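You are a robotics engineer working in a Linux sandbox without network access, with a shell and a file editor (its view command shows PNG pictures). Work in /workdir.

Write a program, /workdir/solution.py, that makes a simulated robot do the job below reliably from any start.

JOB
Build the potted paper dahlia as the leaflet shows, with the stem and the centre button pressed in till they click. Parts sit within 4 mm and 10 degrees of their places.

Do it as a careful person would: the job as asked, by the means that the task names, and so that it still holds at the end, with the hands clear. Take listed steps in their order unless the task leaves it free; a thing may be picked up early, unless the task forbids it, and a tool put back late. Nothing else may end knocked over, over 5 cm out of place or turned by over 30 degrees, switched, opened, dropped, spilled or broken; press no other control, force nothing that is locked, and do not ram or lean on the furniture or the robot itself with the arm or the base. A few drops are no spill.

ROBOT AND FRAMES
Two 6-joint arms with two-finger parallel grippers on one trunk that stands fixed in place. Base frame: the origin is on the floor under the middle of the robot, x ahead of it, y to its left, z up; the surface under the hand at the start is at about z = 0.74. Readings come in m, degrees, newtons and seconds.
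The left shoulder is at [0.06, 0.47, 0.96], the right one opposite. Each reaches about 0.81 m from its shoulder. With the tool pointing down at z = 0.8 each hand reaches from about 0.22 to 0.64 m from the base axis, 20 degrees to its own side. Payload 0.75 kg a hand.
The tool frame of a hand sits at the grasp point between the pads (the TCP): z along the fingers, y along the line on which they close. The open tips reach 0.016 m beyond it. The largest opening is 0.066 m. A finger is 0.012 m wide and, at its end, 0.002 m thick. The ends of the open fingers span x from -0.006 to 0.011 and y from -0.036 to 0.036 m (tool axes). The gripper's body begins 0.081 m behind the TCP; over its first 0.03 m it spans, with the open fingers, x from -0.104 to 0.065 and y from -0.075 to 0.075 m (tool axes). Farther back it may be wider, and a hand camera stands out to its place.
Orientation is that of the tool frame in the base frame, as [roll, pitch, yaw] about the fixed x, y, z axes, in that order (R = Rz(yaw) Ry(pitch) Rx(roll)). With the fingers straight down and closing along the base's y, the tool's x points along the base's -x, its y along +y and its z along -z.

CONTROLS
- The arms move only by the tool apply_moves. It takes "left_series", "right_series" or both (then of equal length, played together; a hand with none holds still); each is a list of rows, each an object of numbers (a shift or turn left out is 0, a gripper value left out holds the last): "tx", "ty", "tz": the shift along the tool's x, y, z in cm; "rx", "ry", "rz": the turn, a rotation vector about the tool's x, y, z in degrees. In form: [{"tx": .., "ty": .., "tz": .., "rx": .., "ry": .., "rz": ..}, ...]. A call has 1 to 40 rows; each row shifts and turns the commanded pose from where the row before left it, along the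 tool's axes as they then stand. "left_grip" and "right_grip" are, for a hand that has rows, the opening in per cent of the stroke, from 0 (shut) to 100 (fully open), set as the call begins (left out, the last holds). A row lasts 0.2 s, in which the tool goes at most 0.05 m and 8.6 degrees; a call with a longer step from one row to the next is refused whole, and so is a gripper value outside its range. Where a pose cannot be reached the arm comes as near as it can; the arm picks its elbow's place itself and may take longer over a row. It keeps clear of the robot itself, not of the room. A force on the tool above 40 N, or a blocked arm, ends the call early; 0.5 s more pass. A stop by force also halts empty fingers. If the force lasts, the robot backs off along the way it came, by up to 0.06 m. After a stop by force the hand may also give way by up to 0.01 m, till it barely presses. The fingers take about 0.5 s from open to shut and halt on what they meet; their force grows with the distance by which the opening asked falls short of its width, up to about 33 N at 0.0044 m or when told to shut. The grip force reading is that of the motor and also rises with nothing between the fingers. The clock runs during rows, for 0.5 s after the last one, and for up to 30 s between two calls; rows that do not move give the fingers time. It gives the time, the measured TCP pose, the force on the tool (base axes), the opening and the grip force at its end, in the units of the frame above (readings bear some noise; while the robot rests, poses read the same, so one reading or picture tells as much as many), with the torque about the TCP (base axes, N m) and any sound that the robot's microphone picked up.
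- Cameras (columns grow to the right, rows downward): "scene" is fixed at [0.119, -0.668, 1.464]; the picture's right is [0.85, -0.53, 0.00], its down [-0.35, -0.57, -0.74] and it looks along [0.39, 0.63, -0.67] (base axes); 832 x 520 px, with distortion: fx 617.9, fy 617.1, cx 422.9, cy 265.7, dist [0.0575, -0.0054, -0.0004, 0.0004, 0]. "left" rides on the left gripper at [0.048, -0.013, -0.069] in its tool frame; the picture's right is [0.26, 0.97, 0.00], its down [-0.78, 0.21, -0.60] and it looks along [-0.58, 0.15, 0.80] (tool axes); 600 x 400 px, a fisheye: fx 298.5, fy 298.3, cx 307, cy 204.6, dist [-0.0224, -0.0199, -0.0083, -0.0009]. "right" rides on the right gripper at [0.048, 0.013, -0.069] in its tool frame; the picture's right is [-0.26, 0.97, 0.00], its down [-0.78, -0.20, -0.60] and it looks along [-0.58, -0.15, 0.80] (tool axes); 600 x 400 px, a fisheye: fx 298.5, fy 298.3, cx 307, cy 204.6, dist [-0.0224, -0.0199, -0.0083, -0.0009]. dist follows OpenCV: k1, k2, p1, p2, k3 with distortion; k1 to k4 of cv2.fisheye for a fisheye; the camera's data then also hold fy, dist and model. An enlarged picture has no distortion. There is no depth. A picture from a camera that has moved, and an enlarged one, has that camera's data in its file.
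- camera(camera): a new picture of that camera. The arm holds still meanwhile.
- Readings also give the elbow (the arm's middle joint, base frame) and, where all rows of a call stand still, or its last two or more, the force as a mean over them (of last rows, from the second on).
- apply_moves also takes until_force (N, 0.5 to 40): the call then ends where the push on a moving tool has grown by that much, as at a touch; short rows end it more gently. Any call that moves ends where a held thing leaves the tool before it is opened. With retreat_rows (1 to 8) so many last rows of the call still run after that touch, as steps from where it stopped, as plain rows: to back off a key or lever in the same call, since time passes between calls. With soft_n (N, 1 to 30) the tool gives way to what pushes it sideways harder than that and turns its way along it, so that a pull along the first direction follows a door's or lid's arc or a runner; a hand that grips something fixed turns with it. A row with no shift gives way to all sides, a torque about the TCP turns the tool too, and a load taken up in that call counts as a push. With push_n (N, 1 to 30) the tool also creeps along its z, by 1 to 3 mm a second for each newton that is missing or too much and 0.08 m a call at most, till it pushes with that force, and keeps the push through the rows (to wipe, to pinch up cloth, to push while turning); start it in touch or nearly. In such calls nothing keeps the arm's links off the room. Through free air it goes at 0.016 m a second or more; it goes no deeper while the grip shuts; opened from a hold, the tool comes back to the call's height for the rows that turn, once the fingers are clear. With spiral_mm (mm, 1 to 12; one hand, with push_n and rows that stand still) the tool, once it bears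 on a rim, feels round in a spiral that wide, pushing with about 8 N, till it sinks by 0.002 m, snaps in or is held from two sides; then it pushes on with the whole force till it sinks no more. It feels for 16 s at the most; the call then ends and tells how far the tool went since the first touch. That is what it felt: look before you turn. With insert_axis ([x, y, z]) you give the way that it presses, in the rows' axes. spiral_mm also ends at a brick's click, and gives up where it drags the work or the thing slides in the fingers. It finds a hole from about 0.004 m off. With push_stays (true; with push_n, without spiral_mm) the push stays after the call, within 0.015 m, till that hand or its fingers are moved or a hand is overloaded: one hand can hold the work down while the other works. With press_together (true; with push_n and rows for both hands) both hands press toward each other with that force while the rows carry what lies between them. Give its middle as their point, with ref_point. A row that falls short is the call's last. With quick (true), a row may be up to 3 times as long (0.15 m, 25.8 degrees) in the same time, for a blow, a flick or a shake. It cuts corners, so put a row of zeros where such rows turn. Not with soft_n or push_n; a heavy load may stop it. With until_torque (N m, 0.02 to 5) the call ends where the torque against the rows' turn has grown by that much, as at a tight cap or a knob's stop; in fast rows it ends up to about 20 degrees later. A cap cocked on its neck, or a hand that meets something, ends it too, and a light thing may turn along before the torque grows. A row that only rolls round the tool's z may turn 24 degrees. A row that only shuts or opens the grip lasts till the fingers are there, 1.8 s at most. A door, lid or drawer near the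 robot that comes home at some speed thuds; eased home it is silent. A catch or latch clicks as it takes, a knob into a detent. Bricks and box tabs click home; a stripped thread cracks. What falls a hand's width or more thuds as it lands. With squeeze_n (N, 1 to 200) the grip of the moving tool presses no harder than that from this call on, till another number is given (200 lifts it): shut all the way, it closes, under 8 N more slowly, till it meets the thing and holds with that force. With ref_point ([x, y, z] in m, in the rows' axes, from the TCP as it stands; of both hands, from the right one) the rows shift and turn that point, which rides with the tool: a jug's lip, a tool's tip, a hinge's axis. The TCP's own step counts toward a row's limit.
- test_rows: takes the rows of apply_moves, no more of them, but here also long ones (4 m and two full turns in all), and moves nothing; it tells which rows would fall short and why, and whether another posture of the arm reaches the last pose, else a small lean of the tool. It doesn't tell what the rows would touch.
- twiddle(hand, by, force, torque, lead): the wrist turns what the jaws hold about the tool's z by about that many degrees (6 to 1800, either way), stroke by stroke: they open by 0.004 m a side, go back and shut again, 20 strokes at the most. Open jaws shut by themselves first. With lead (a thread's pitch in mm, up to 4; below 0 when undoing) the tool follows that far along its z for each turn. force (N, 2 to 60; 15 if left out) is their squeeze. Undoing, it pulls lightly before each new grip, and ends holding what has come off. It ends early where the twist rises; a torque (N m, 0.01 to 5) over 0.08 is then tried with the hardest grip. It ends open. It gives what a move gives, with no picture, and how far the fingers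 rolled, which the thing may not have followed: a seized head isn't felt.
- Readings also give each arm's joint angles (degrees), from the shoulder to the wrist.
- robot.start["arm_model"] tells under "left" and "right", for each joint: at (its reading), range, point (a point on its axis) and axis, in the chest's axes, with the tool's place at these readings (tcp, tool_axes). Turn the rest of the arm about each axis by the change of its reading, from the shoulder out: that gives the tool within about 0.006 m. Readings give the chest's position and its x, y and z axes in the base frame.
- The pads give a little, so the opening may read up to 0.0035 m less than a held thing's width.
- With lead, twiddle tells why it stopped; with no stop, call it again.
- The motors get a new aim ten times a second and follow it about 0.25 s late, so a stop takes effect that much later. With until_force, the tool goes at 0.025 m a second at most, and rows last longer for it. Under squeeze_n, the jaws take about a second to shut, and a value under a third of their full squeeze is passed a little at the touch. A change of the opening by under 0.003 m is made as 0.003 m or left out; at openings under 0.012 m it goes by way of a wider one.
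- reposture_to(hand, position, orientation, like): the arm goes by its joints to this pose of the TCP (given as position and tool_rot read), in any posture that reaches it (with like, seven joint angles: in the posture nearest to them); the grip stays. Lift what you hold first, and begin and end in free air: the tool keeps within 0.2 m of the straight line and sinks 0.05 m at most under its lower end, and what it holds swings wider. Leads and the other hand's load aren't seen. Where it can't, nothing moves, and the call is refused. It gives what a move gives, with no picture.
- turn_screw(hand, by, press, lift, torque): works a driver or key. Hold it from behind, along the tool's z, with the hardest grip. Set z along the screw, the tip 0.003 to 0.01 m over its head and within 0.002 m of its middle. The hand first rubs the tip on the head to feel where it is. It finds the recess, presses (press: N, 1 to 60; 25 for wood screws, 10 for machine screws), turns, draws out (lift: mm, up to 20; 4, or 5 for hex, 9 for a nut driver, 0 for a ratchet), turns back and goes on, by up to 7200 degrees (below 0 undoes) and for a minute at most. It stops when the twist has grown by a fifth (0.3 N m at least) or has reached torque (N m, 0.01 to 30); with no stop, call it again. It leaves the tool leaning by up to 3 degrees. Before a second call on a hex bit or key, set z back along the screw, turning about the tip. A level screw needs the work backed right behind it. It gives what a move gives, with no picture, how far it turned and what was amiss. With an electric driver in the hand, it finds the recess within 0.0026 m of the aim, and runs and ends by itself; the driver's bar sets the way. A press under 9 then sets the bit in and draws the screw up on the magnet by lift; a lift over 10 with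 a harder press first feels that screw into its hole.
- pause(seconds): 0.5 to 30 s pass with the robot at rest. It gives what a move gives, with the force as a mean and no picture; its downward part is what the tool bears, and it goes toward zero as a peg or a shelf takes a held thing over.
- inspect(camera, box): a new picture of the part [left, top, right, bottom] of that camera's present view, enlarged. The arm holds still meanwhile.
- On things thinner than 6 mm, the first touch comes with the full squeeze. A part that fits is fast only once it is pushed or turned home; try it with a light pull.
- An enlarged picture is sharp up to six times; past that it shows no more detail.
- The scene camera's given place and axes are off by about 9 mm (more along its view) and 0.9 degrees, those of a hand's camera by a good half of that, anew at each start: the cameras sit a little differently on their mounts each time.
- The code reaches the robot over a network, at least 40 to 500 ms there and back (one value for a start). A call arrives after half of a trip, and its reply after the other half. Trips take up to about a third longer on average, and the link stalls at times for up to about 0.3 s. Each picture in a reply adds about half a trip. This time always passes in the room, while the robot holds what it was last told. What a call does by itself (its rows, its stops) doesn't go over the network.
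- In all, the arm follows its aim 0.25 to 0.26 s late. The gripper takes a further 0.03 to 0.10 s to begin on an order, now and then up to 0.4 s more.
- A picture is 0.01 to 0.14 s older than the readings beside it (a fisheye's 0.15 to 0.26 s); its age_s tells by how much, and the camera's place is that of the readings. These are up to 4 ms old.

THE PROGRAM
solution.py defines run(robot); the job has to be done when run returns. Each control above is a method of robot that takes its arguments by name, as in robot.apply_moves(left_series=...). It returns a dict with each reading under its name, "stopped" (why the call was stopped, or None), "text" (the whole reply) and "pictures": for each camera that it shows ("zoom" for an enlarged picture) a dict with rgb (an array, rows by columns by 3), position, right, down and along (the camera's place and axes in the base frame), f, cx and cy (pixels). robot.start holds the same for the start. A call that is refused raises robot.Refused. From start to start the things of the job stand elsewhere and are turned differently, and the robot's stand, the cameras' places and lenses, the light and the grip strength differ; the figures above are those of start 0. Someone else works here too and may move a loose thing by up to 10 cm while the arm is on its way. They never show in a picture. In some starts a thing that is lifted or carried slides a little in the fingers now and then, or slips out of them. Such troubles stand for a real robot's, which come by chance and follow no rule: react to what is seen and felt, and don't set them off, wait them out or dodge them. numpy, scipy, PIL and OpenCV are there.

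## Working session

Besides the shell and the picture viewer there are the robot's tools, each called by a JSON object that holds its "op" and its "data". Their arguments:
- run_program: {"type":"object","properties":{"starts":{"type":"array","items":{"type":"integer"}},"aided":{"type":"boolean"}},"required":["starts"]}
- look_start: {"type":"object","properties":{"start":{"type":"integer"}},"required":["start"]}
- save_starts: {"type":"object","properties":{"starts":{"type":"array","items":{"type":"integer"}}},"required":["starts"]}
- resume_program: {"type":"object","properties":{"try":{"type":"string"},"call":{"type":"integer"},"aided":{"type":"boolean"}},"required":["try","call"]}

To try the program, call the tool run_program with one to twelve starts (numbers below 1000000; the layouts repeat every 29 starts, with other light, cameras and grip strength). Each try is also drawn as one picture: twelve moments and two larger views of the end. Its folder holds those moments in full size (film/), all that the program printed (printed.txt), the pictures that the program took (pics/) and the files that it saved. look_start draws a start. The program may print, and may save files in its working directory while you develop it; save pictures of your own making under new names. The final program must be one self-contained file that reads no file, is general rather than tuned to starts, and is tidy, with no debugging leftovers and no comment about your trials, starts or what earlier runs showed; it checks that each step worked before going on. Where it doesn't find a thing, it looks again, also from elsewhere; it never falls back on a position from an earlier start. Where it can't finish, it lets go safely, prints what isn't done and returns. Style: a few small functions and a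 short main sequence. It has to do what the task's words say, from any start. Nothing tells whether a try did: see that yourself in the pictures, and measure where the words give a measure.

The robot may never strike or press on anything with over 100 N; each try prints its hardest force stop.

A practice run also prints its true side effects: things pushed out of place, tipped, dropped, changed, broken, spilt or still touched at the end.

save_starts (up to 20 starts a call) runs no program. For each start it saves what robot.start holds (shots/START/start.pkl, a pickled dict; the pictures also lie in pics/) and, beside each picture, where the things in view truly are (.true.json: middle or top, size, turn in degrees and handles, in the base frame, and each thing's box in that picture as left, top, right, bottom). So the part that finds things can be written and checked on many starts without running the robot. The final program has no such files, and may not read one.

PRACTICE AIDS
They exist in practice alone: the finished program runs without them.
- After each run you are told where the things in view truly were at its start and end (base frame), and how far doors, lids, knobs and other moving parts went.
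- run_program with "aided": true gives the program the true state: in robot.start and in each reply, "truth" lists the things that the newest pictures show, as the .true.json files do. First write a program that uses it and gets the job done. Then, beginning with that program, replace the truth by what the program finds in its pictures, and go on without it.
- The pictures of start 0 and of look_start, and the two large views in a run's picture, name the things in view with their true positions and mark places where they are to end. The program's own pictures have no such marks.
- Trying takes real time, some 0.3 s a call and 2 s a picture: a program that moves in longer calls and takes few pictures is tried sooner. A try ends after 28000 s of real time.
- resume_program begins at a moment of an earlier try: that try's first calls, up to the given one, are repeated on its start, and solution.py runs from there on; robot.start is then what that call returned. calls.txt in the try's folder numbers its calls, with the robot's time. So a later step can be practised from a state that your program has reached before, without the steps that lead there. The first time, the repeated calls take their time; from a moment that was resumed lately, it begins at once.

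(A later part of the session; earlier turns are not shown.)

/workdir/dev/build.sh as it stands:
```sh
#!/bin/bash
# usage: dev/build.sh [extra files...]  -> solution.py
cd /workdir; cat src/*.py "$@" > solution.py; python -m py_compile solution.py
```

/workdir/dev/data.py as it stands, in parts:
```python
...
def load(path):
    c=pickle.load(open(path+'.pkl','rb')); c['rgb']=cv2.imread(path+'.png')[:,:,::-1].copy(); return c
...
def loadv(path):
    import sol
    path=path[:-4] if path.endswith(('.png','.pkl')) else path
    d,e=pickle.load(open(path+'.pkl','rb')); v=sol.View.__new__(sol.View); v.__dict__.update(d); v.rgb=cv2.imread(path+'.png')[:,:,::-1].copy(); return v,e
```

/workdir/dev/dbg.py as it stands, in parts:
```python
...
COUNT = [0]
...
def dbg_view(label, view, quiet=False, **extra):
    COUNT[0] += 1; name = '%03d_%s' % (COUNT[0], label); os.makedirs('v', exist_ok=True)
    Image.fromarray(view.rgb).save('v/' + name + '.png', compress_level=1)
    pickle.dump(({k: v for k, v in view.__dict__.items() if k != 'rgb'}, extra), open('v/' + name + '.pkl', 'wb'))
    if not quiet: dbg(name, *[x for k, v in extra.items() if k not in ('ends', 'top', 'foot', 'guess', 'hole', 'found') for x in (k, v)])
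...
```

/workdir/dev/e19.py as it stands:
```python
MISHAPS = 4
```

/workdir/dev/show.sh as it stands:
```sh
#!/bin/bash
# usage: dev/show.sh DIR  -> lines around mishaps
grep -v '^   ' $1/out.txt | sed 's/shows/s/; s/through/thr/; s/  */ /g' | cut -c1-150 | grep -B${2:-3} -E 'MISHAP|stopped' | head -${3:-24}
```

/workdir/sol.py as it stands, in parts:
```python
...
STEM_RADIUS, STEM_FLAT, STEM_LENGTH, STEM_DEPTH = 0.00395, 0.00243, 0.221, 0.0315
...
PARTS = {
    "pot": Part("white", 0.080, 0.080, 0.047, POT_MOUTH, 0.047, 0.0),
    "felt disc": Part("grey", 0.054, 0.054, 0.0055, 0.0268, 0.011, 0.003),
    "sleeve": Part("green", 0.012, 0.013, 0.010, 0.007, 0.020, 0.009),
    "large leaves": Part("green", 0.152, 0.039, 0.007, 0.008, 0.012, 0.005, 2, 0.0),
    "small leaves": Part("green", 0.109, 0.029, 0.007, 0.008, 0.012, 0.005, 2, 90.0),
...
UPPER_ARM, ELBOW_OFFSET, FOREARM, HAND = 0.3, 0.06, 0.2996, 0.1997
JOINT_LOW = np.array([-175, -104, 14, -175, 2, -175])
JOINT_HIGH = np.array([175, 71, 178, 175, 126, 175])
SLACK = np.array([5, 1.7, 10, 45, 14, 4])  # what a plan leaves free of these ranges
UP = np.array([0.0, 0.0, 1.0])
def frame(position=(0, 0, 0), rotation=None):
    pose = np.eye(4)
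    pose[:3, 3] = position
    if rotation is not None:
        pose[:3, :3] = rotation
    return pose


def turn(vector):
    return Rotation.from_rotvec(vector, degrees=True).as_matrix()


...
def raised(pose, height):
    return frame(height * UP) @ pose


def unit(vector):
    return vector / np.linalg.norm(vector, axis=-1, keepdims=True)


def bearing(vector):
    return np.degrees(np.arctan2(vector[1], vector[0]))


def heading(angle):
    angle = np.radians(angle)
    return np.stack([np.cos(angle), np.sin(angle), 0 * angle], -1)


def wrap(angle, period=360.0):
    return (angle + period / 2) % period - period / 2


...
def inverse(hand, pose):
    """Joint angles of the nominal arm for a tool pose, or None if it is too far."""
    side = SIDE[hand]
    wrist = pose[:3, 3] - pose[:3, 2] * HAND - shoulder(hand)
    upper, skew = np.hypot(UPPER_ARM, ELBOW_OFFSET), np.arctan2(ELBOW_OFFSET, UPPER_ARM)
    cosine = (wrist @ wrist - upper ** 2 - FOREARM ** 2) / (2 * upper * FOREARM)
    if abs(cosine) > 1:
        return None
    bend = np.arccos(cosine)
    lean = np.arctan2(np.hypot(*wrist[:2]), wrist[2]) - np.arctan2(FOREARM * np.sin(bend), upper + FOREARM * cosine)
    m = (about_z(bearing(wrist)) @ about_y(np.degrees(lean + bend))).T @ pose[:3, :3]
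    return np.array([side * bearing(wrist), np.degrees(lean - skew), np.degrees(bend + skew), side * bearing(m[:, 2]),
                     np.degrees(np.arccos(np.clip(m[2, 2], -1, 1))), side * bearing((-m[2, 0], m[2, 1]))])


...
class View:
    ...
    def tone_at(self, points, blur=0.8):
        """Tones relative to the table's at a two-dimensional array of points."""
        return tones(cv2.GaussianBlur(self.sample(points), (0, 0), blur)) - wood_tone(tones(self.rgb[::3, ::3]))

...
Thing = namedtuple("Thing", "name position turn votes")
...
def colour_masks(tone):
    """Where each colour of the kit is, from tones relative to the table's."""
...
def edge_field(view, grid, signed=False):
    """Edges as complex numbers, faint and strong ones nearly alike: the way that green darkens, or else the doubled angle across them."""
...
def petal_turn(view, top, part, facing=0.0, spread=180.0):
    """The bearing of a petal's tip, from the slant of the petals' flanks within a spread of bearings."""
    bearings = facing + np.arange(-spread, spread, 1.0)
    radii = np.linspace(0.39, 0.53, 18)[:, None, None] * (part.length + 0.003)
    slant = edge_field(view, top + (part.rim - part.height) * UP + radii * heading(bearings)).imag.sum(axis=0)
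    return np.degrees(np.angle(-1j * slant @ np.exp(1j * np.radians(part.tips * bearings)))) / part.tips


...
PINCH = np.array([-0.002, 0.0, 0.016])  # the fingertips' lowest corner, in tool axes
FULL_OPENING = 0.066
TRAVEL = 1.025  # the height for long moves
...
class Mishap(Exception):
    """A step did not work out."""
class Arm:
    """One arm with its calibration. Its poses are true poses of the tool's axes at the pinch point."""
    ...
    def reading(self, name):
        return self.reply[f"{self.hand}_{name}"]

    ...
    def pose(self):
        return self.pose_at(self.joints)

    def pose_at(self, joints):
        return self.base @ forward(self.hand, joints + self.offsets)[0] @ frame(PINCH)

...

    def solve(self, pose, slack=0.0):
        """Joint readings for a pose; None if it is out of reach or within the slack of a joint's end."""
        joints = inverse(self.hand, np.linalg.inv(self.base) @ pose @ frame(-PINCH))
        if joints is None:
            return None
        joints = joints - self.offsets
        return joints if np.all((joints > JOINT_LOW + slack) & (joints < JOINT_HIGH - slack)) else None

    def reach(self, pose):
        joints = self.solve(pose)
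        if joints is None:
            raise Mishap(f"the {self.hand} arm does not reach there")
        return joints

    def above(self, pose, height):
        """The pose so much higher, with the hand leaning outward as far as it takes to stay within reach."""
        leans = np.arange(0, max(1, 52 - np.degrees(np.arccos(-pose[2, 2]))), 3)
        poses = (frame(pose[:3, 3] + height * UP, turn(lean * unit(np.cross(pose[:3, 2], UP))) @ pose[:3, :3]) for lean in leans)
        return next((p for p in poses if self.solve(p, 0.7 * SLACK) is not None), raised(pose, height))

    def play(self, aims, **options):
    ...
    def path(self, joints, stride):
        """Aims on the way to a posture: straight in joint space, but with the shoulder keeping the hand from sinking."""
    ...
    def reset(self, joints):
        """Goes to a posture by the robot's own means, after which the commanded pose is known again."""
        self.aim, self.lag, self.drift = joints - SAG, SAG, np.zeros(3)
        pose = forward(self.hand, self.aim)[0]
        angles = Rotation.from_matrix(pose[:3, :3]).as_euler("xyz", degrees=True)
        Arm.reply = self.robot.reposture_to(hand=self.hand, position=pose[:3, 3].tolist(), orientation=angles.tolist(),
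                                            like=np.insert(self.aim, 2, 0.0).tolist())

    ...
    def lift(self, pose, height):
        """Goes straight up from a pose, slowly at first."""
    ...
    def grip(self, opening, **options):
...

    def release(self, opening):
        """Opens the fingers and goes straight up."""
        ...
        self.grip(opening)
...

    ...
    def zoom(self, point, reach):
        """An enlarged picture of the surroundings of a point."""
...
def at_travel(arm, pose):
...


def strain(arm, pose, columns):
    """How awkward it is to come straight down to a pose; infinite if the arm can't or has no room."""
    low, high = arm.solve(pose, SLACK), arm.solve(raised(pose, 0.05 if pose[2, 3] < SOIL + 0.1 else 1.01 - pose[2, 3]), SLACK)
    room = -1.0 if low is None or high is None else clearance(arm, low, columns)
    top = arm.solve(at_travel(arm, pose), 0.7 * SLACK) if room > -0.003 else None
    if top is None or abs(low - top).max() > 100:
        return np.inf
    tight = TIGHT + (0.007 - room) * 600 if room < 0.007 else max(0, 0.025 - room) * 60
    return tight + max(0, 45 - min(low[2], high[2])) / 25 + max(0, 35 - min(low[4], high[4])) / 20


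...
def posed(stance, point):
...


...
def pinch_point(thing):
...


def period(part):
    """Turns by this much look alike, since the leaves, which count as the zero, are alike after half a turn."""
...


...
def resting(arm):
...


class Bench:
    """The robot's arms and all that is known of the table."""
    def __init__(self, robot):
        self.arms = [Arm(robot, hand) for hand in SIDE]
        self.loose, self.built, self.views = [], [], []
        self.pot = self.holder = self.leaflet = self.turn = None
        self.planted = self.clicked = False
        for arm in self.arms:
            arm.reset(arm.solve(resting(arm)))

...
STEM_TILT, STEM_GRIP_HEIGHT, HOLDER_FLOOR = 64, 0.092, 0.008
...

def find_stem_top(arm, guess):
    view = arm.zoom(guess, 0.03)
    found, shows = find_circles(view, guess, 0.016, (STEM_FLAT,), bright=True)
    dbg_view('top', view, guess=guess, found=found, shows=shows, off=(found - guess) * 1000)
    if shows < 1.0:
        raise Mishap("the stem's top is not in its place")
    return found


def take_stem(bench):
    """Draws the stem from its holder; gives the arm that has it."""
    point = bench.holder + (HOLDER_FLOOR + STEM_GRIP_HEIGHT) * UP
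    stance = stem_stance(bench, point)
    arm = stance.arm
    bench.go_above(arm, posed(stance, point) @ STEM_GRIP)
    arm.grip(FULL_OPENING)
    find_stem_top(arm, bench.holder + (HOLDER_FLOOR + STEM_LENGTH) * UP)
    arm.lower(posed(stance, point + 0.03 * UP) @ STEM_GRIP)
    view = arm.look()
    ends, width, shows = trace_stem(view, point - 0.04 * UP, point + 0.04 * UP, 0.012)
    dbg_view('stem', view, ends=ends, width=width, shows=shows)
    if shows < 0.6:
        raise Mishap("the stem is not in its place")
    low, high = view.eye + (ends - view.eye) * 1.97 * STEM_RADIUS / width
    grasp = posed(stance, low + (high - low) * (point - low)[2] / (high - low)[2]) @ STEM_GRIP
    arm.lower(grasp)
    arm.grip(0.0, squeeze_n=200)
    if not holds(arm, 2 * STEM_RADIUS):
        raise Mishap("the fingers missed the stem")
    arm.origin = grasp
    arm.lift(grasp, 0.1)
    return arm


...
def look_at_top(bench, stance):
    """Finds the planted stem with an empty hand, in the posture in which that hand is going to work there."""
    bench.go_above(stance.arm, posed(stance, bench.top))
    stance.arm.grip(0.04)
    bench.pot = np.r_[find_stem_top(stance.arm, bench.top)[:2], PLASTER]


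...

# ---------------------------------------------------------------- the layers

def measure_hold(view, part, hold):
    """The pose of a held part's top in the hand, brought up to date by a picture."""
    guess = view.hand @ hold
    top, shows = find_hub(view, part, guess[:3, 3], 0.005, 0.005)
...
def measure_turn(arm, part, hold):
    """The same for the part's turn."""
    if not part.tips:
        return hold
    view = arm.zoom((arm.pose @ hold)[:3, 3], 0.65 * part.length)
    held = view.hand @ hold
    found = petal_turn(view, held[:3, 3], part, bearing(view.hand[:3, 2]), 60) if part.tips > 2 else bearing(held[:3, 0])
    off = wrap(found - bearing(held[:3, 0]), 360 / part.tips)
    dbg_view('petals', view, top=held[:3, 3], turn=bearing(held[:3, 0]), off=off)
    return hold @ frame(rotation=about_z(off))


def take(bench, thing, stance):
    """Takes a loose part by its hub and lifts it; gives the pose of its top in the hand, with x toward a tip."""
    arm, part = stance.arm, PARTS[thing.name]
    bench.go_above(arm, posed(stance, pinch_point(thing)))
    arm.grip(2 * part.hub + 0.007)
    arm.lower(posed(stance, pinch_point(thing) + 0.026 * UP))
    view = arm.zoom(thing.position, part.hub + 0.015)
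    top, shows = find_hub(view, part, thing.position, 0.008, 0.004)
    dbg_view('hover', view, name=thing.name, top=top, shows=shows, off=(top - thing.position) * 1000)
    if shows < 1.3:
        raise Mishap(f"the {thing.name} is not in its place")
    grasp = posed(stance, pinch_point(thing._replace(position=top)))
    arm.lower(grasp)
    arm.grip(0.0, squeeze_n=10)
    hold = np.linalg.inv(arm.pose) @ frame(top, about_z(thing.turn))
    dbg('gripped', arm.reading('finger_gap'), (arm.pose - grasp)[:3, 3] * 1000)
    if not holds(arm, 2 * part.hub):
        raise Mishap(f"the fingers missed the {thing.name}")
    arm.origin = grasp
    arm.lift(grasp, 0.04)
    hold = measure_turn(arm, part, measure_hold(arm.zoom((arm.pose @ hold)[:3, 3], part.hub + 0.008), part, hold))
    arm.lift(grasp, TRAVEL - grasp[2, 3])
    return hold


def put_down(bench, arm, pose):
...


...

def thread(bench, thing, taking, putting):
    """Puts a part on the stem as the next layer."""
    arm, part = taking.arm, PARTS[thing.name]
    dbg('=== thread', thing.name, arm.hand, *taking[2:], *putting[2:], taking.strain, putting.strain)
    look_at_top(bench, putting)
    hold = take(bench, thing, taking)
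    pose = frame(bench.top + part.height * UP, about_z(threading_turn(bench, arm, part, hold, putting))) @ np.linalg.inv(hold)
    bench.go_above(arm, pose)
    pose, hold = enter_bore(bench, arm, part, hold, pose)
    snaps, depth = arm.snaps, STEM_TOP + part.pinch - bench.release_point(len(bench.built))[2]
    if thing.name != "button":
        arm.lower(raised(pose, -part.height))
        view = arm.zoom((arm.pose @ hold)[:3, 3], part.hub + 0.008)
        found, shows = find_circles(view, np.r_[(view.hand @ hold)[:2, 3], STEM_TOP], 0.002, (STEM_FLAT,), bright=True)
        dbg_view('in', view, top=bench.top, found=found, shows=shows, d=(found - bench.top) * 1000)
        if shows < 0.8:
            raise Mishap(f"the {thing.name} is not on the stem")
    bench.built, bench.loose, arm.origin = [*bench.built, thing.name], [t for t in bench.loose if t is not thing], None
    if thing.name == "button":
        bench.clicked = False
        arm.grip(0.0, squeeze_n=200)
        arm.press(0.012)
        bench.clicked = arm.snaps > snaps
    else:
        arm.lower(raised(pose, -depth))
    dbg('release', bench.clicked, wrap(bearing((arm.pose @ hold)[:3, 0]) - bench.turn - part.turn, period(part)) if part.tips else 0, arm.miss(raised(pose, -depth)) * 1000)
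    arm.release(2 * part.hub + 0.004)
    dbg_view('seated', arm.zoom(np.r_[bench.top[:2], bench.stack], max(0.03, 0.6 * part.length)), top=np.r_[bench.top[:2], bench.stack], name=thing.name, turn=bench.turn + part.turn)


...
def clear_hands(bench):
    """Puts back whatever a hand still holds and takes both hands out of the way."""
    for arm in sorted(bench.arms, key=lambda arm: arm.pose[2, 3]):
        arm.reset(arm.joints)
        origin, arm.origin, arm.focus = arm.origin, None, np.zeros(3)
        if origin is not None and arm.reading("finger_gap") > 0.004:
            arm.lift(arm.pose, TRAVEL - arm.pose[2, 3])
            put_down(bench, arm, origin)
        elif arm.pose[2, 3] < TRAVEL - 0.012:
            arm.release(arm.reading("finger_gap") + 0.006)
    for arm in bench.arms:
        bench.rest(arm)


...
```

```bash
cd /workdir && python - <<'EOF'
import re
def sub(f,a,b):
    s=open(f).read(); assert s.count(a)==1,(f,a,s.count(a)); open(f,'w').write(s.replace(a,b))
sub('src/10_geometry.py','''for a tool pose, or None if it is too far."""''','''for a tool pose; the elbow is straight if that is too far."""''')
sub('src/10_geometry.py','''    cosine = (wrist @ wrist - upper ** 2 - FOREARM ** 2) / (2 * upper * FOREARM)
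    if abs(cosine) > 1:
        return None
    bend = np.arccos(cosine)
''','''    cosine = np.clip((wrist @ wrist - upper ** 2 - FOREARM ** 2) / (2 * upper * FOREARM), -1, 1)
    bend = np.arccos(cosine)
''')
sub('src/40_arm.py','''    def solve(self, pose, slack=0.0):
        """Joint readings for a pose; None if it is out of reach or within the slack of a joint's end."""
        joints = inverse(self.hand, np.linalg.inv(self.base) @ pose @ frame(-PINCH))
        if joints is None:
            return None
        joints = joints - self.offsets
        return joints if np.all((joints > JOINT_LOW + slack) & (joints < JOINT_HIGH - slack)) else None

    def reach(self, pose):
        joints = self.solve(pose)
        if joints is None:
            raise Mishap(f"the {self.hand} arm does not reach there")
        return joints

    def above(self, pose, height):
        """The pose so much higher, with the hand leaning outward as far as it takes to stay within reach."""
        leans = np.arange(0, max(1, 52 - np.degrees(np.arccos(-pose[2, 2]))), 3)
        poses = (frame(pose[:3, 3] + height * UP, turn(lean * unit(np.cross(pose[:3, 2], UP))) @ pose[:3, :3]) for lean in leans)
        return next((p for p in poses if self.solve(p, 0.7 * SLACK) is not None), raised(pose, height))
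''','''    def joints_for(self, pose):
        return inverse(self.hand, np.linalg.inv(self.base) @ pose @ frame(-PINCH)) - self.offsets

    def solve(self, pose, slack):
        """Joint readings for a pose; None if it is out of reach or within the slack of a joint's end."""
        joints = self.joints_for(pose)
        return joints if np.all((joints > JOINT_LOW + slack) & (joints < JOINT_HIGH - slack)) else None

    def reach(self, pose):
        """Joint readings for a pose, or for one close by if it is just out of reach."""
        joints = np.clip(self.joints_for(pose), JOINT_LOW + 1.5, JOINT_HIGH - 0.5)
        if np.linalg.norm((self.pose_at(joints) - pose)[:3, 3]) > 0.03:
            raise Mishap(f"the {self.hand} arm does not reach there")
        return joints

    def above(self, pose, height):
        """The pose so much higher, with the hand leaning outward as far as it takes to keep the elbow bent."""
        for lean in np.arange(0, max(1, 53 - np.degrees(np.arccos(-pose[2, 2]))), 3):
            higher = frame(pose[:3, 3] + height * UP, turn(lean * unit(np.cross(pose[:3, 2], UP))) @ pose[:3, :3])
            if self.joints_for(higher)[2] > 21 + 50 * height:
                break
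        return higher
''')
sub('src/60_plan.py','''    top = arm.solve(at_travel(arm, pose), 0.7 * SLACK) if room > -0.003 else None''','''    top = arm.solve(at_travel(arm, pose), 0.7 * SLACK + (0, 0, 35 * (TRAVEL - pose[2, 3]), 0, 0, 0)) if room > -0.003 else None''')
sub('src/70_bench.py','arm.reset(arm.solve(resting(arm)))','arm.reset(arm.reach(resting(arm)))')
sub('src/35_fine.py','''    radii = np.linspace(0.39, 0.53, 18)[:, None, None] * (part.length + 0.003)
    slant = edge_field(view, top + (part.rim - part.height) * UP + radii * heading(bearings)).imag.sum(axis=0)
    return np.degrees(np.angle(-1j * slant @ np.exp(1j * np.radians(part.tips * bearings)))) / part.tips
''','''    radii = np.linspace(0.37, 0.53, 20)[:, None, None] * (part.length + 0.003)
    points = top + (part.rim - part.height) * UP + radii * heading(bearings)
    warm = view.tone_at(points) @ (1, -0.8, 0)
    own = np.median(warm[0])
    near = cv2.dilate((abs(warm - own) < 0.07 + 0.1 * abs(own)).astype(np.uint8), np.ones((3, 5)))
    slant = (edge_field(view, points).imag * near)[2:].sum(axis=0)
    return np.degrees(np.angle(-1j * slant @ np.exp(1j * np.radians(part.tips * bearings)))) / part.tips


def leaf_turn(view, top, part, guess):
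    """The bearing of a pair of leaves near a guess, at which their flanks have green inside and none outside."""
    shares, bearings = np.linspace(0.3, 0.49, 20), guess + np.arange(-90, 270, 0.5)
    points = top + (part.rim - part.height) * UP + shares[:, None, None] * part.length * heading(bearings)
    green = cv2.GaussianBlur(colour_masks(view.tone_at(points))["green"].astype(np.float32), (15, 1), 3)
    flanks = np.round(240 * (0.512 - shares)).astype(int)
    score = sum(np.roll(rise, flank) - np.roll(rise, -flank) for rise, flank in zip(np.gradient(green, axis=1), flanks))
    return bearings[120 + (score[120:240] + score[480:600]).argmax()]


def turned_by(view, top, part, guess):
    """How far a part below the hand is turned from a guess."""
    found = leaf_turn(view, top, part, guess) if part.tips == 2 else petal_turn(view, top, part, bearing(view.hand[:3, 2]), 60)
    return wrap(found - guess, 360 / part.tips)
''')
sub('src/80_steps.py','''def find_stem_top(arm, guess):''','''def find_stem_top(arm, guess, enough):''')
sub('src/80_steps.py','''    if shows < 1.0:
        raise Mishap("the stem's top''','''    if shows < enough:
        raise Mishap("the stem's top''')
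sub('src/80_steps.py','''(HOLDER_FLOOR + STEM_LENGTH) * UP)''','''(HOLDER_FLOOR + STEM_LENGTH) * UP, 0.7)''')
sub('src/80_steps.py','''find_stem_top(stance.arm, bench.top)''','''find_stem_top(stance.arm, bench.top, 1.05)''')
sub('src/80_steps.py','''    found = petal_turn(view, held[:3, 3], part, bearing(view.hand[:3, 2]), 60) if part.tips > 2 else bearing(held[:3, 0])
    off = wrap(found - bearing(held[:3, 0]), 360 / part.tips)
''','''    off = turned_by(view, held[:3, 3], part, bearing(held[:3, 0]))
''')
sub('src/80_steps.py','''    grasp = posed(stance, pinch_point(thing._replace(position=top)))
''','''    grasp = posed(stance, pinch_point(thing._replace(position=top)) - HUB_AHEAD * heading(stance.azimuth))
''')
sub('src/80_steps.py','''# ---------------------------------------------------------------- the layers
''','''# ---------------------------------------------------------------- the layers

HUB_AHEAD = 0.0025  # of the fingertips' lowest corner, so that it lies well on the pads

''')
sub('src/80_steps.py','''    arm.release(2 * part.hub + 0.004)
    dbg_view('seated', arm.zoom(np.r_[bench.top[:2], bench.stack], max(0.03, 0.6 * part.length)), top=np.r_[bench.top[:2], bench.stack], name=thing.name, turn=bench.turn + part.turn)
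''','''    arm.release(2 * part.hub + 0.01)
    if part.tips:
        check_turn(bench, arm, part, hold)
''')
sub('src/80_steps.py','''def thread(bench''','''def seated_turn(bench, arm, part, guess):
    """How far the top layer is turned from the leaflet's turn."""
    top = np.r_[bench.top[:2], bench.stack]
    arm.grip(FULL_OPENING)
    view = arm.zoom(top, 0.6 * part.length)
    off = wrap(guess + turned_by(view, top, part, guess) - bench.turn - part.turn, period(part))
    dbg_view('seated', view, top=top, name=bench.built[-1], turn=bench.turn + part.turn, off=off)
    return off


def check_turn(bench, arm, part, hold):
    off = seated_turn(bench, arm, part, bearing((arm.pose @ hold)[:3, 0]))
    if part is PARTS["large leaves"]:
        bench.turn += off


def thread(bench''')
sub('src/90_main.py','''        origin, arm.origin, arm.focus = arm.origin, None, np.zeros(3)
        if origin is not None and arm.reading("finger_gap") > 0.004:
            arm.lift(arm.pose, TRAVEL - arm.pose[2, 3])
            put_down(bench, arm, origin)
        elif arm.pose[2, 3] < TRAVEL - 0.012:
            arm.release(arm.reading("finger_gap") + 0.006)
''','''        arm.focus = np.zeros(3)
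        if arm.origin is not None and arm.reading("finger_gap") > 0.004:
            arm.lift(arm.pose, TRAVEL - arm.pose[2, 3])
            put_down(bench, arm, arm.origin)
        elif arm.origin is not None or arm.pose[2, 3] < TRAVEL - 0.012:
            arm.release(arm.reading("finger_gap") + 0.006)
''')
EOF
dev/mksol.sh; cat > dev/t20.py <<'EOF'
import sys; sys.path.insert(0,'/workdir/dev'); from data import *
from sol import *
for p in sorted(sum([glob.glob(a) for a in sys.argv[1:]],[])):
    v,e=loadv(p); name=e.get('name','')
    if name and PARTS[name].tips: print(p[5:],name,'%.1f'%wrap(turned_by(v,e['top'],PARTS[name],e['turn']),period(PARTS[name])))
EOF
python dev/t20.py 'runs/025_start*/v/*seated.png'; cat dev/t19.py; grep -n "solve(" src/*.py dev/t19.py dev/t13.py
```

```text
025_start3/v/069_seated.png large leaves 1.0
025_start5/v/047_seated.png large leaves 1.5
025_start5/v/062_seated.png small leaves 1.5
025_start5/v/077_seated.png calyx 7.7
025_start5/v/085_seated.png crimson ring -9.8
025_start5/v/093_seated.png dark pink ring 3.3
025_start5/v/101_seated.png rose pink ring -0.1
025_start5/v/109_seated.png coral ring -0.8
025_start6/v/044_seated.png large leaves -1.5
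025_start6/v/079_seated.png small leaves 7.0
025_start6/v/136_seated.png calyx 2.0
import sys; sys.path.insert(0,'dev')
from t13 import *
np.set_printoptions(precision=3,suppress=True)
def shift(b,th,o):
    t=time.time(); r=b.better_place(th)
    if r: b.loose=[r[2] if x is th else x for x in b.loose]; o.append('%s@%s %s%d s%.1f>%s %.0fs'%(th.name,b.layers,r[0].arm.hand[0],r[0].tilt,r[0].strain,r[2].position[:2],time.time()-t))
    else: o.append(f'FAIL {th.name}@{b.layers} {time.time()-t:.0f}s')
    return r
for s in map(int,sys.argv[1:]):
    b=bench_of(s); t=time.time(); b.choose_turn(); o=[]
    for planted in (False,True):
        b.planted=planted
        for th in list(b.loose):
            if b.hemmed_in(th): shift(b,th,o)
    for n in ORDER[:-1]:
        th,r=b.next_part()
        if not r and shift(b,th,o): th,r=b.next_part()
        if not r: o.append('NO '+n)
        elif r[0]>2.8: o.append(f'{n} {r[0]:.1f}')
        b.built.append(n); b.loose=[x for x in b.loose if x is not th]
    print(s,'turn',b.turn,'%.0fs'%(time.time()-t),'; '.join(o),flush=True)
src/40_arm.py:56:    def solve(self, pose, slack):
src/60_plan.py:34:    low, high = arm.solve(pose, SLACK), arm.solve(raised(pose, 0.05 if pose[2, 3] < SOIL + 0.1 else 1.01 - pose[2, 3]), SLACK)
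src/60_plan.py:36:    top = arm.solve(at_travel(arm, pose), 0.7 * SLACK + (0, 0, 35 * (TRAVEL - pose[2, 3]), 0, 0, 0)) if room > -0.003 else None
src/80_steps.py:84:    hole = np.r_[np.linalg.solve(sideways, places), PLASTER]
src/80_steps.py:85:    upright = turn(np.degrees(np.cross(np.r_[np.linalg.solve(sideways, leans), 0], UP)))
```

```bash
cd /workdir && python -c "
import json;d=json.load(open('shots/5/pics/000_left.true.json'));print(d.keys());print(d['things'][0]);print(d['things'][1])"; (timeout 560 python dev/t19.py 0 1 2 3 4 5 6 7 8 9 > /tmp/p0.txt &  timeout 560 python dev/t19.py 10 11 12 13 14 15 16 17 18 19 > /tmp/p1.txt; wait); cat /tmp/p0.txt /tmp/p1.txt | cut -c1-230
```

```text
dict_keys(['time_s', 'things'])
{'name': 'weighted clay pot', 'centre': [0.341, 0.105, 0.765], 'size': [0.088, 0.088, 0.05], 'yaw': -173.0, 'tilt': 0, 'foot_top_z': [0.74, 0.79], 'box': [168, -28, 264, 61]}
{'name': 'felt soil disc', 'centre': [0.323, -0.006, 0.745], 'size': [0.054, 0.054, 0.011], 'yaw': -92.0, 'tilt': 0, 'foot_top_z': [0.74, 0.751], 'box': [121, -26, 178, 28]}
0 turn 90 49s sleeve@None l30 s0.5>[0.485 0.1  ] 2s; stamen ring 2.9
1 turn 60 42s 
2 turn 15 40s FAIL cream ring@None 0s; cream ring@0 l40 s16.5>[0.36 0.2 ] 1s; small leaves@4 r30 s0.2>[ 0.335 -0.025] 1s; dark pink ring@8 r30 s0.0>[ 0.335 -0.025] 2s; peach ring@11 r30 s0.0>[ 0.335 -0.025] 1s
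3 turn 30 37s stamen ring@None l21 s0.9>[0.56  0.225] 2s
4 turn 45 36s stamen ring@None r35 s0.6>[ 0.56 -0.2 ] 1s
5 turn 60 34s stamen ring 3.1
6 turn 45 33s 
7 turn 45 42s sleeve@None r30 s0.0>[0.26  0.025] 1s; stamen ring@None l30 s0.5>[0.56 0.25] 1s; dark pink ring@8 r30 s0.0>[0.26 0.  ] 1s
8 turn 60 37s 
9 turn 165 33s sleeve@None r30 s0.7>[ 0.56 -0.2 ] 1s; sleeve@None r30 s0.9>[ 0.46  -0.225] 1s
10 turn 105 40s cream ring@None l26 s11.0>[0.56 0.3 ] 1s; small leaves 3.0
11 turn 150 49s 
12 turn 60 37s 
13 turn 150 32s sleeve@None l26 s1.0>[0.535 0.275] 1s
14 turn 30 33s 
15 turn 75 39s cream ring@None l30 s0.2>[0.41 0.25] 1s; small leaves@4 r30 s0.2>[ 0.285 -0.05 ] 1s; dark pink ring@8 r30 s0.0>[ 0.26 -0.05] 1s; rose pink ring@9 r30 s0.4>[ 0.26 -0.05] 1s; stamen ring@13 r30 s0.0>[ 0.335 -0.025] 1s
16 turn 105 38s calyx@None l21 s0.8>[0.535 0.3  ] 1s; small leaves@4 r35 s0.4>[ 0.36  -0.025] 1s; dark pink ring@8 r30 s0.2>[0.385 0.   ] 2s; peach ring@11 r30 s0.3>[ 0.335 -0.025] 1s
17 turn 30 33s peach ring@None r35 s1.0>[ 0.335 -0.15 ] 1s
18 turn 60 31s 
19 turn 60 36s stamen ring@None r30 s1.8>[0.26  0.025] 2s; stamen ring 2.9
```

```bash
cd /workdir && cat >> dev/dbg.py <<'EOF'


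TRUTH = [None]
NAME={'weighted clay pot':'pot','felt soil disc':'felt disc','stem sleeve':'sleeve','large leaf pair':'large leaves','small leaf pair':'small leaves','star calyx':'calyx','crimson petal ring':'crimson ring','dark pink petal ring':'dark pink ring','rose pink petal ring':'rose pink ring','coral petal ring':'coral ring','peach petal ring':'peach ring','cream petal ring':'cream ring','stamen ring':'stamen ring','flower stem':'stem'}
class Proxy:
    def __init__(self, robot): self._r = robot
    def __getattr__(self, k):
        f = getattr(self._r, k)
        if k in ('start', 'Refused'): return f
        def g(*a, **kw):
            r = f(*a, **kw)
            if k in ('camera', 'inspect'): TRUTH[0] = r.get('truth')
            return r
        return g
def true_near(point):
    t = TRUTH[0]
    if not t or point is None: return ''
    t = t['things'] if isinstance(t, dict) else t
    t = [x for x in t if NAME.get(x['name']) not in ('pot', 'stem', None)]
    if not t: return ''
    x = min(t, key=lambda x: np.linalg.norm(np.array(x['centre']) + (0, 0, 0.004) - point))
    return 'TRUE %s %s yaw %s tilt %s' % (NAME[x['name']].split()[0], np.round(np.array(x['centre']) * 1000).astype(int), x.get('yaw'), x.get('tilt'))
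_dbg_view = dbg_view
def dbg_view(label, view, quiet=False, **extra):
    if TRUTH[0] and not quiet:
        if label in ('hover', 'hold', 'petals', 'seated', 'in'): extra['T'] = true_near(extra.get('top'))
        os.makedirs('v', exist_ok=True); pickle.dump(TRUTH[0], open('v/%03d.truth' % (COUNT[0] + 1), 'wb'))
    _dbg_view(label, view, quiet, **extra)
_run = run
def run(robot): _run(Proxy(robot))
EOF
cat > dev/resume.py <<'EOF'


def restore(path):
    def init(self, robot):
        d, arms, _ = pickle.load(open(path, 'rb'))
        class R: start = FIRST
        self.__dict__.update(d); self.loose = [Thing(*t) for t in d['loose']]; self.views = [None]; self.arms = []
        for a in arms:
            arm = Arm.__new__(Arm); arm.__dict__.update(a); arm.robot = robot; self.arms.append(arm)
        Arm.reply = robot.start; robot.start['pictures'] = FIRST['pictures']
        survey = self.survey
        def first(): self.survey = survey
        self.survey = first
    Bench.__init__ = init
EOF
dev/build.sh dev/dbg.py dev/e19.py
```

```text
(no output)
```

{"op": "run_program", "data": {"starts": [1,3,5,7], "aided": true}}

```text
start 1: the program ran to its end; ended at 1330 s after 1270 calls; force stops 0; side effects: none; picture: runs/026_start1/film.png
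truly, at the start (base frame, m): weighted clay pot middle [0.457, 0.021, 0.765], turned -91.0 degrees; felt soil disc middle [0.342, 0.018, 0.745], turned 107.0 degrees; stem sleeve middle [0.339, -0.105, 0.75], turned -48.0 degrees; large leaf pair middle [0.582, 0.194, 0.746], turned 86.0 degrees; stem sleeve middle [0.497, 0.161, 0.75], turned -167.0 degrees; small leaf pair middle [0.466, -0.249, 0.746], turned -102.0 degrees; stem sleeve middle [0.267, -0.013, 0.75], turned -40.0 degrees; star calyx middle [0.258, 0.078, 0.746], turned 108.0 degrees; crimson petal ring middle [0.353, 0.26, 0.745], turned -83.0 degrees; dark pink petal ring middle [0.621, -0.246, 0.746], turned 10.0 degrees; rose pink petal ring middle [0.294, -0.222, 0.748], turned -95.0 degrees; coral petal ring middle [0.486, 0.266, 0.749], turned -2.0 degrees; peach petal ring middle [0.494, -0.127, 0.749], turned -163.0 degrees; cream petal ring middle [0.443, 0.144, 0.749], turned 81.0 degrees; stamen ring middle [0.269, -0.058, 0.745], turned -131.0 degrees; flower stem middle [0.567, 0.004, 0.858], turned -11.0 degrees
truly, at the end (base frame, m): weighted clay pot middle [0.457, 0.022, 0.765], turned -91.0 degrees; felt soil disc middle [0.457, 0.022, 0.795], turned 108.0 degrees; stem sleeve middle [0.457, 0.022, 0.811], turned -35.0 degrees; large leaf pair middle [0.457, 0.022, 0.827], turned 58.0 degrees; stem sleeve middle [0.457, 0.022, 0.874], turned -157.0 degrees; small leaf pair middle [0.457, 0.022, 0.859], turned -31.0 degrees; stem sleeve middle [0.457, 0.022, 0.843], turned -12.0 degrees; crimson petal ring middle [0.457, 0.021, 0.901], turned -62.0 degrees; dark pink petal ring middle [0.457, 0.022, 0.913], turned 46.0 degrees; rose pink petal ring middle [0.457, 0.022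, 0.925], turned -122.0 degrees; coral petal ring middle [0.465, 0.054, 0.937], turned 19.0 degrees; peach petal ring middle [0.494, -0.127, 0.749], turned -163.0 degrees; cream petal ring middle [0.443, 0.144, 0.749], turned 81.0 degrees; stamen ring middle [0.269, -0.058, 0.745], turned -131.0 degrees; flower stem middle [0.457, 0.022, 0.866], turned -19.0 degrees; centre button middle [0.524, 0.127, 0.749], turned -91.0 degrees
Starting over, because the left arm was stopped.
Starting over, because the coral ring is not to be seen.
Starting over, because the coral ring is not to be seen.
Starting over, because the coral ring is not to be seen.
Not done: coral ring, peach ring, cream ring, stamen ring, button.

start 3: the program ran to its end; ended at 1606 s after 1351 calls; force stops 0; side effects: none; picture: runs/026_start3/film.png
truly, at the start (base frame, m): weighted clay pot middle [0.434, 0.071, 0.765], turned 98.0 degrees; felt soil disc middle [0.223, 0.124, 0.745], turned 165.0 degrees; stem sleeve middle [0.297, -0.006, 0.75], turned -53.0 degrees; large leaf pair middle [0.538, 0.319, 0.746], turned -99.0 degrees; stem sleeve middle [0.339, 0.169, 0.75], turned -58.0 degrees; small leaf pair middle [0.371, -0.138, 0.746], turned -109.0 degrees; stem sleeve middle [0.427, 0.297, 0.75], turned -26.0 degrees; star calyx middle [0.236, 0.228, 0.746], turned 165.0 degrees; crimson petal ring middle [0.262, 0.389, 0.745], turned -90.0 degrees; dark pink petal ring middle [0.495, -0.117, 0.746], turned -71.0 degrees; rose pink petal ring middle [0.239, -0.088, 0.748], turned -75.0 degrees; coral petal ring middle [0.421, 0.391, 0.749], turned 41.0 degrees; peach petal ring middle [0.422, 0.175, 0.749], turned -93.0 degrees; cream petal ring middle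 [0.307, 0.1, 0.749], turned -174.0 degrees; stamen ring middle [0.532, 0.048, 0.745], turned 73.0 degrees; flower stem middle [0.54, 0.15, 0.858], turned -15.0 degrees
truly, at the end (base frame, m): weighted clay pot middle [0.434, 0.072, 0.765], turned 98.0 degrees; felt soil disc middle [0.434, 0.072, 0.795], turned -138.0 degrees; stem sleeve middle [0.434, 0.071, 0.811], turned -27.0 degrees; large leaf pair middle [0.434, 0.072, 0.827], turned -176.0 degrees; stem sleeve middle [0.434, 0.072, 0.874], turned -30.0 degrees; small leaf pair middle [0.434, 0.072, 0.859], turned -86.0 degrees; stem sleeve middle [0.434, 0.072, 0.843], turned -7.0 degrees; crimson petal ring middle [0.434, 0.071, 0.901], turned -87.0 degrees; dark pink petal ring middle [0.487, -0.125, 0.746], turned -78.0 degrees; rose pink petal ring middle [0.239, -0.088, 0.748], turned -75.0 degrees; coral petal ring middle [0.421, 0.391, 0.749], turned 41.0 degrees; peach petal ring middle [0.422, 0.159, 0.749], turned -93.0 degrees; cream petal ring middle [0.307, 0.1, 0.749], turned -174.0 degrees; stamen ring middle [0.486, 0.277, 0.745], turned 88.0 degrees; flower stem middle [0.434, 0.072, 0.866], turned -33.0 degrees; centre button middle [0.367, 0.299, 0.749], turned -60.0 degrees
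Starting over, because the left arm was stopped.
Starting over, because the part lies turned too far in the fingers.
Starting over, because the part lies turned too far in the fingers.
Starting over, because the part lies turned too far in the fingers.
Not done: dark pink ring, rose pink ring, coral ring, peach ring, cream ring, stamen ring, button.

start 5: the program ran to its end; ended at 1657 s after 1421 calls; force stops 0; side effects: none; picture: runs/026_start5/film.png
truly, at the start (base frame, m): weighted clay pot middle [0.341, 0.105, 0.765], turned -173.0 degrees; felt soil disc middle [0.323, -0.006, 0.745], turned -92.0 degrees; stem sleeve middle [0.469, -0.093, 0.75], turned 84.0 degrees; large leaf pair middle [0.584, 0.219, 0.746], turned -101.0 degrees; stem sleeve middle [0.437, 0.134, 0.75], turned 104.0 degrees; small leaf pair middle [0.419, -0.222, 0.746], turned -91.0 degrees; stem sleeve middle [0.456, -0.056, 0.75], turned -106.0 degrees; star calyx middle [0.251, 0.149, 0.746], turned -178.0 degrees; crimson petal ring middle [0.319, 0.284, 0.745], turned -8.0 degrees; dark pink petal ring middle [0.551, -0.22, 0.746], turned -44.0 degrees; rose pink petal ring middle [0.29, -0.117, 0.748], turned -59.0 degrees; coral petal ring middle [0.488, 0.288, 0.749], turned -179.0 degrees; peach petal ring middle [0.585, -0.055, 0.749], turned 100.0 degrees; cream petal ring middle [0.485, 0.003, 0.749], turned -1.0 degrees; stamen ring middle [0.426, 0.09, 0.745], turned -169.0 degrees; flower stem middle [0.569, 0.046, 0.858], turned 9.0 degrees
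truly, at the end (base frame, m): weighted clay pot middle [0.341, 0.105, 0.765], turned -174.0 degrees; felt soil disc middle [0.342, 0.105, 0.795], turned -126.0 degrees; stem sleeve middle [0.341, 0.105, 0.843], turned 72.0 degrees; large leaf pair middle [0.341, 0.105, 0.827], turned -120.0 degrees; stem sleeve middle [0.341, 0.105, 0.811], turned 125.0 degrees; small leaf pair middle [0.341, 0.105, 0.858], turned -29.0 degrees; stem sleeve middle [0.341, 0.105, 0.874], turned -57.0 degrees; crimson petal ring middle [0.341, 0.106, 0.901], turned -1.0 degrees; dark pink petal ring middle [0.341, 0.106, 0.912], turned -15.0 degrees; rose pink petal ring middle [0.342, 0.105, 0.924], turned -15.0 degrees; coral petal ring middle [0.341, 0.105, 0.935], turned -174.0 degrees; peach petal ring middle [0.341, 0.105, 0.945], turned 103.0 degrees; cream petal ring middle [0.342, 0.105, 0.955], turned -9.0 degrees; stamen ring middle [0.341, 0.105, 0.961], turned -102.0 degrees; flower stem middle [0.341, 0.105, 0.866], turned -4.0 degrees; centre button middle [0.341, 0.105, 0.978], turned 173.0 degrees
The dahlia is built.

start 7: the program ran to its end; ended at 1765 s after 1163 calls; force stops 0; side effects: dh ring is still touched; picture: runs/026_start7/film.png
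truly, at the start (base frame, m): weighted clay pot middle [0.393, 0.154, 0.765], turned 0.0 degrees; felt soil disc middle [0.372, 0.054, 0.745], turned 22.0 degrees; stem sleeve middle [0.322, 0.123, 0.75], turned -172.0 degrees; large leaf pair middle [0.627, 0.358, 0.746], turned 97.0 degrees; stem sleeve middle [0.506, 0.246, 0.75], turned 100.0 degrees; small leaf pair middle [0.463, -0.04, 0.746], turned -89.0 degrees; stem sleeve middle [0.287, -0.146, 0.75], turned 12.0 degrees; star calyx middle [0.321, 0.31, 0.746], turned -112.0 degrees; crimson petal ring middle [0.344, 0.443, 0.745], turned -88.0 degrees; dark pink petal ring middle [0.578, -0.101, 0.746], turned 36.0 degrees; rose pink petal ring middle [0.366, -0.049, 0.748], turned -95.0 degrees; coral petal ring middle [0.476, 0.41, 0.749], turned -21.0 degrees; peach petal ring middle [0.63, 0.119, 0.749], turned 175.0 degrees; cream petal ring middle [0.409, 0.267, 0.749], turned -162.0 degrees; stamen ring middle [0.473, 0.191, 0.745], turned 135.0 degrees; flower stem middle [0.63, 0.22, 0.858], turned -12.0 degrees
truly, at the end (base frame, m): weighted clay pot middle [0.393, 0.153, 0.765], turned 0.0 degrees; felt soil disc middle [0.392, 0.152, 0.795], turned -11.0 degrees; stem sleeve middle [0.393, 0.153, 0.875], turned 90.0 degrees; large leaf pair middle [0.393, 0.152, 0.827], turned 65.0 degrees; stem sleeve middle [0.393, 0.152, 0.843], turned 65.0 degrees; small leaf pair middle [0.393, 0.152, 0.859], turned -22.0 degrees; crimson petal ring middle [0.392, 0.152, 0.901], turned -87.0 degrees; dark pink petal ring middle [0.185, -0.049, 0.08], turned 81.0 degrees; rose pink petal ring middle [0.366, -0.049, 0.748], turned -95.0 degrees; coral petal ring middle [0.476, 0.41, 0.749],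 turned -21.0 degrees; peach petal ring middle [0.63, 0.119, 0.749], turned 175.0 degrees; cream petal ring middle [0.409, 0.267, 0.749], turned -162.0 degrees; stamen ring middle [0.473, 0.191, 0.745], turned 135.0 degrees; flower stem middle [0.393, 0.153, 0.866], turned -19.0 degrees; centre button middle [0.278, 0.225, 0.749], turned 0.0 degrees
Starting over, because the dark pink ring is not in its place.
Starting over, because the dark pink ring is not to be seen.
Starting over, because the dark pink ring is not to be seen.
Starting over, because the dark pink ring is not to be seen.
Not done: dark pink ring, rose pink ring, coral ring, peach ring, cream ring, stamen ring, button.
```

```bash
cd /workdir; for s in 1 3 7; do echo "--- $s"; dev/show.sh runs/026_start$s 7 20; done
```

```text
--- 1
1021 === thread coral ring left -77.89 30 -70.78 30 0.3125 0.0625
1033 101_top s 1.393 off [-1.7 0.9 0. ]
1050 102_hover name coral ring s 2.325 off [-1.41 -0.02 -0.98] T TRUE coral [486 266 749] yaw -2.0 tilt 0
1058 gripped 0.0162 [ 0.78 -1.4 0.02]
1061 103_hold s 1.941 thr 1.265 moved [ 0.31 -1.42 -0.21] at [ 4.53 0.35 -2.91] T TRUE coral [481 269 784] yaw -10.0 tilt 1
1061 104_petals turn -1.666 off -8.751 T TRUE coral [481 269 784] yaw -10.0 tilt 1
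1068 turn -3.258 365 0.1376
1070 REPLY stopped in row 8 (left hand): the held thing left the tool; the commanded pose is now the measured one None
1071 MISHAP the left arm was stopped
1148 survey [0.46 0.02 0.79] [0.57 0.01 0.74] 
1148 MISHAP the coral ring is not to be seen
1235 survey [0.46 0.02 0.79] [0.57 0.01 0.74] 
1235 MISHAP the coral ring is not to be seen
1323 survey [0.46 0.02 0.79] [0.57 0.01 0.74] 
1323 MISHAP the coral ring is not to be seen
--- 3
955 === thread crimson ring left -81.02 30 -75.75 30 0.475 0.0125
960 076_top s 1.423 off [-0.1 0.7 0. ]
979 077_hover name crimson ring s 2.308 off [ 0.65 2.58 -0.95] T TRUE crimson [262 389 745] yaw -90.0 tilt 0
988 gripped 0.0172 [ 2.36 0.65 -0.05]
992 078_hold s 1.893 thr 1.377 moved [ 2.24 -2.87 -2.66] at [ 6.86 0.54 -0.02] T TRUE crimson [257 386 784] yaw -105.0 tilt 0
992 079_petals turn -0.2979 off 14.77 T TRUE crimson [257 386 784] yaw -105.0 tilt 0
1000 turn 19.87 34.03 0.2359
1003 REPLY stopped in row 9 (left hand): the held thing left the tool; the commanded pose is now the measured one thud
1003 MISHAP the left arm was stopped
--
1182 === thread dark pink ring right -11.13 30 47.29 30 0.275 0.9075
1192 106_top s 1.443 off [ 1. -1.2 0. ]
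1211 107_hover name dark pink ring s 2.209 off [-0.82 -0.8 -1.98] T TRUE dark [ 495 -117 746] yaw -71.0 tilt 0
1219 gripped 0.0162 [ 0.65 1.51 -0.07]
1223 108_hold s 1.87 thr 1.236 moved [-0.19 1.44 -0.8 ] at [ 4.15 0.12 -3.73] T TRUE dark [ 490 -122 781] yaw -79.0 tilt 1
1223 109_petals turn -11.04 off -8.472 T TRUE dark [ 491 -122 781] yaw -79.0 tilt 1
1230 turn 39.03 19.03 inf
1230 MISHAP the part lies turned too far in the fingers
--
1348 === thread dark pink ring right 88.81 30 66.24 30 0.275 0.9193
--- 7
1319 gripped 0.0163 [0.44 0.11 0.16]
1324 084_hold s 1.812 thr 1.325 moved [ 1.09 2.48 -1.77] at [ 6.41 -0.37 -1.04] T TRUE dark [ 573 -102 781] yaw 41.0 tilt 2
1324 085_petals turn 5.98 off 5.74 T TRUE dark [ 574 -102 781] yaw 41.0 tilt 2
1363 REPLY None thud
1370 === thread dark pink ring left -104 30 -80.79 30 0.1937 0.125
1381 086_top s 1.35 off [-0.1 -0.2 0. ]
1405 087_hover name dark pink ring s 0.5025 off [-2.55 -4.27 1.71] T TRUE rose [366 -49 748] yaw -95.0 tilt 0
1405 MISHAP the dark pink ring is not in its place
1525 survey [0.4 0.15 0.79] [0.64 0.22 0.74] 
1525 MISHAP the dark pink ring is not to be seen
1641 survey [0.4 0.15 0.79] [0.64 0.22 0.74] 
1641 MISHAP the dark pink ring is not to be seen
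1757 survey [0.4 0.15 0.79] [0.64 0.22 0.74] 
1757 MISHAP the dark pink ring is not to be seen
```

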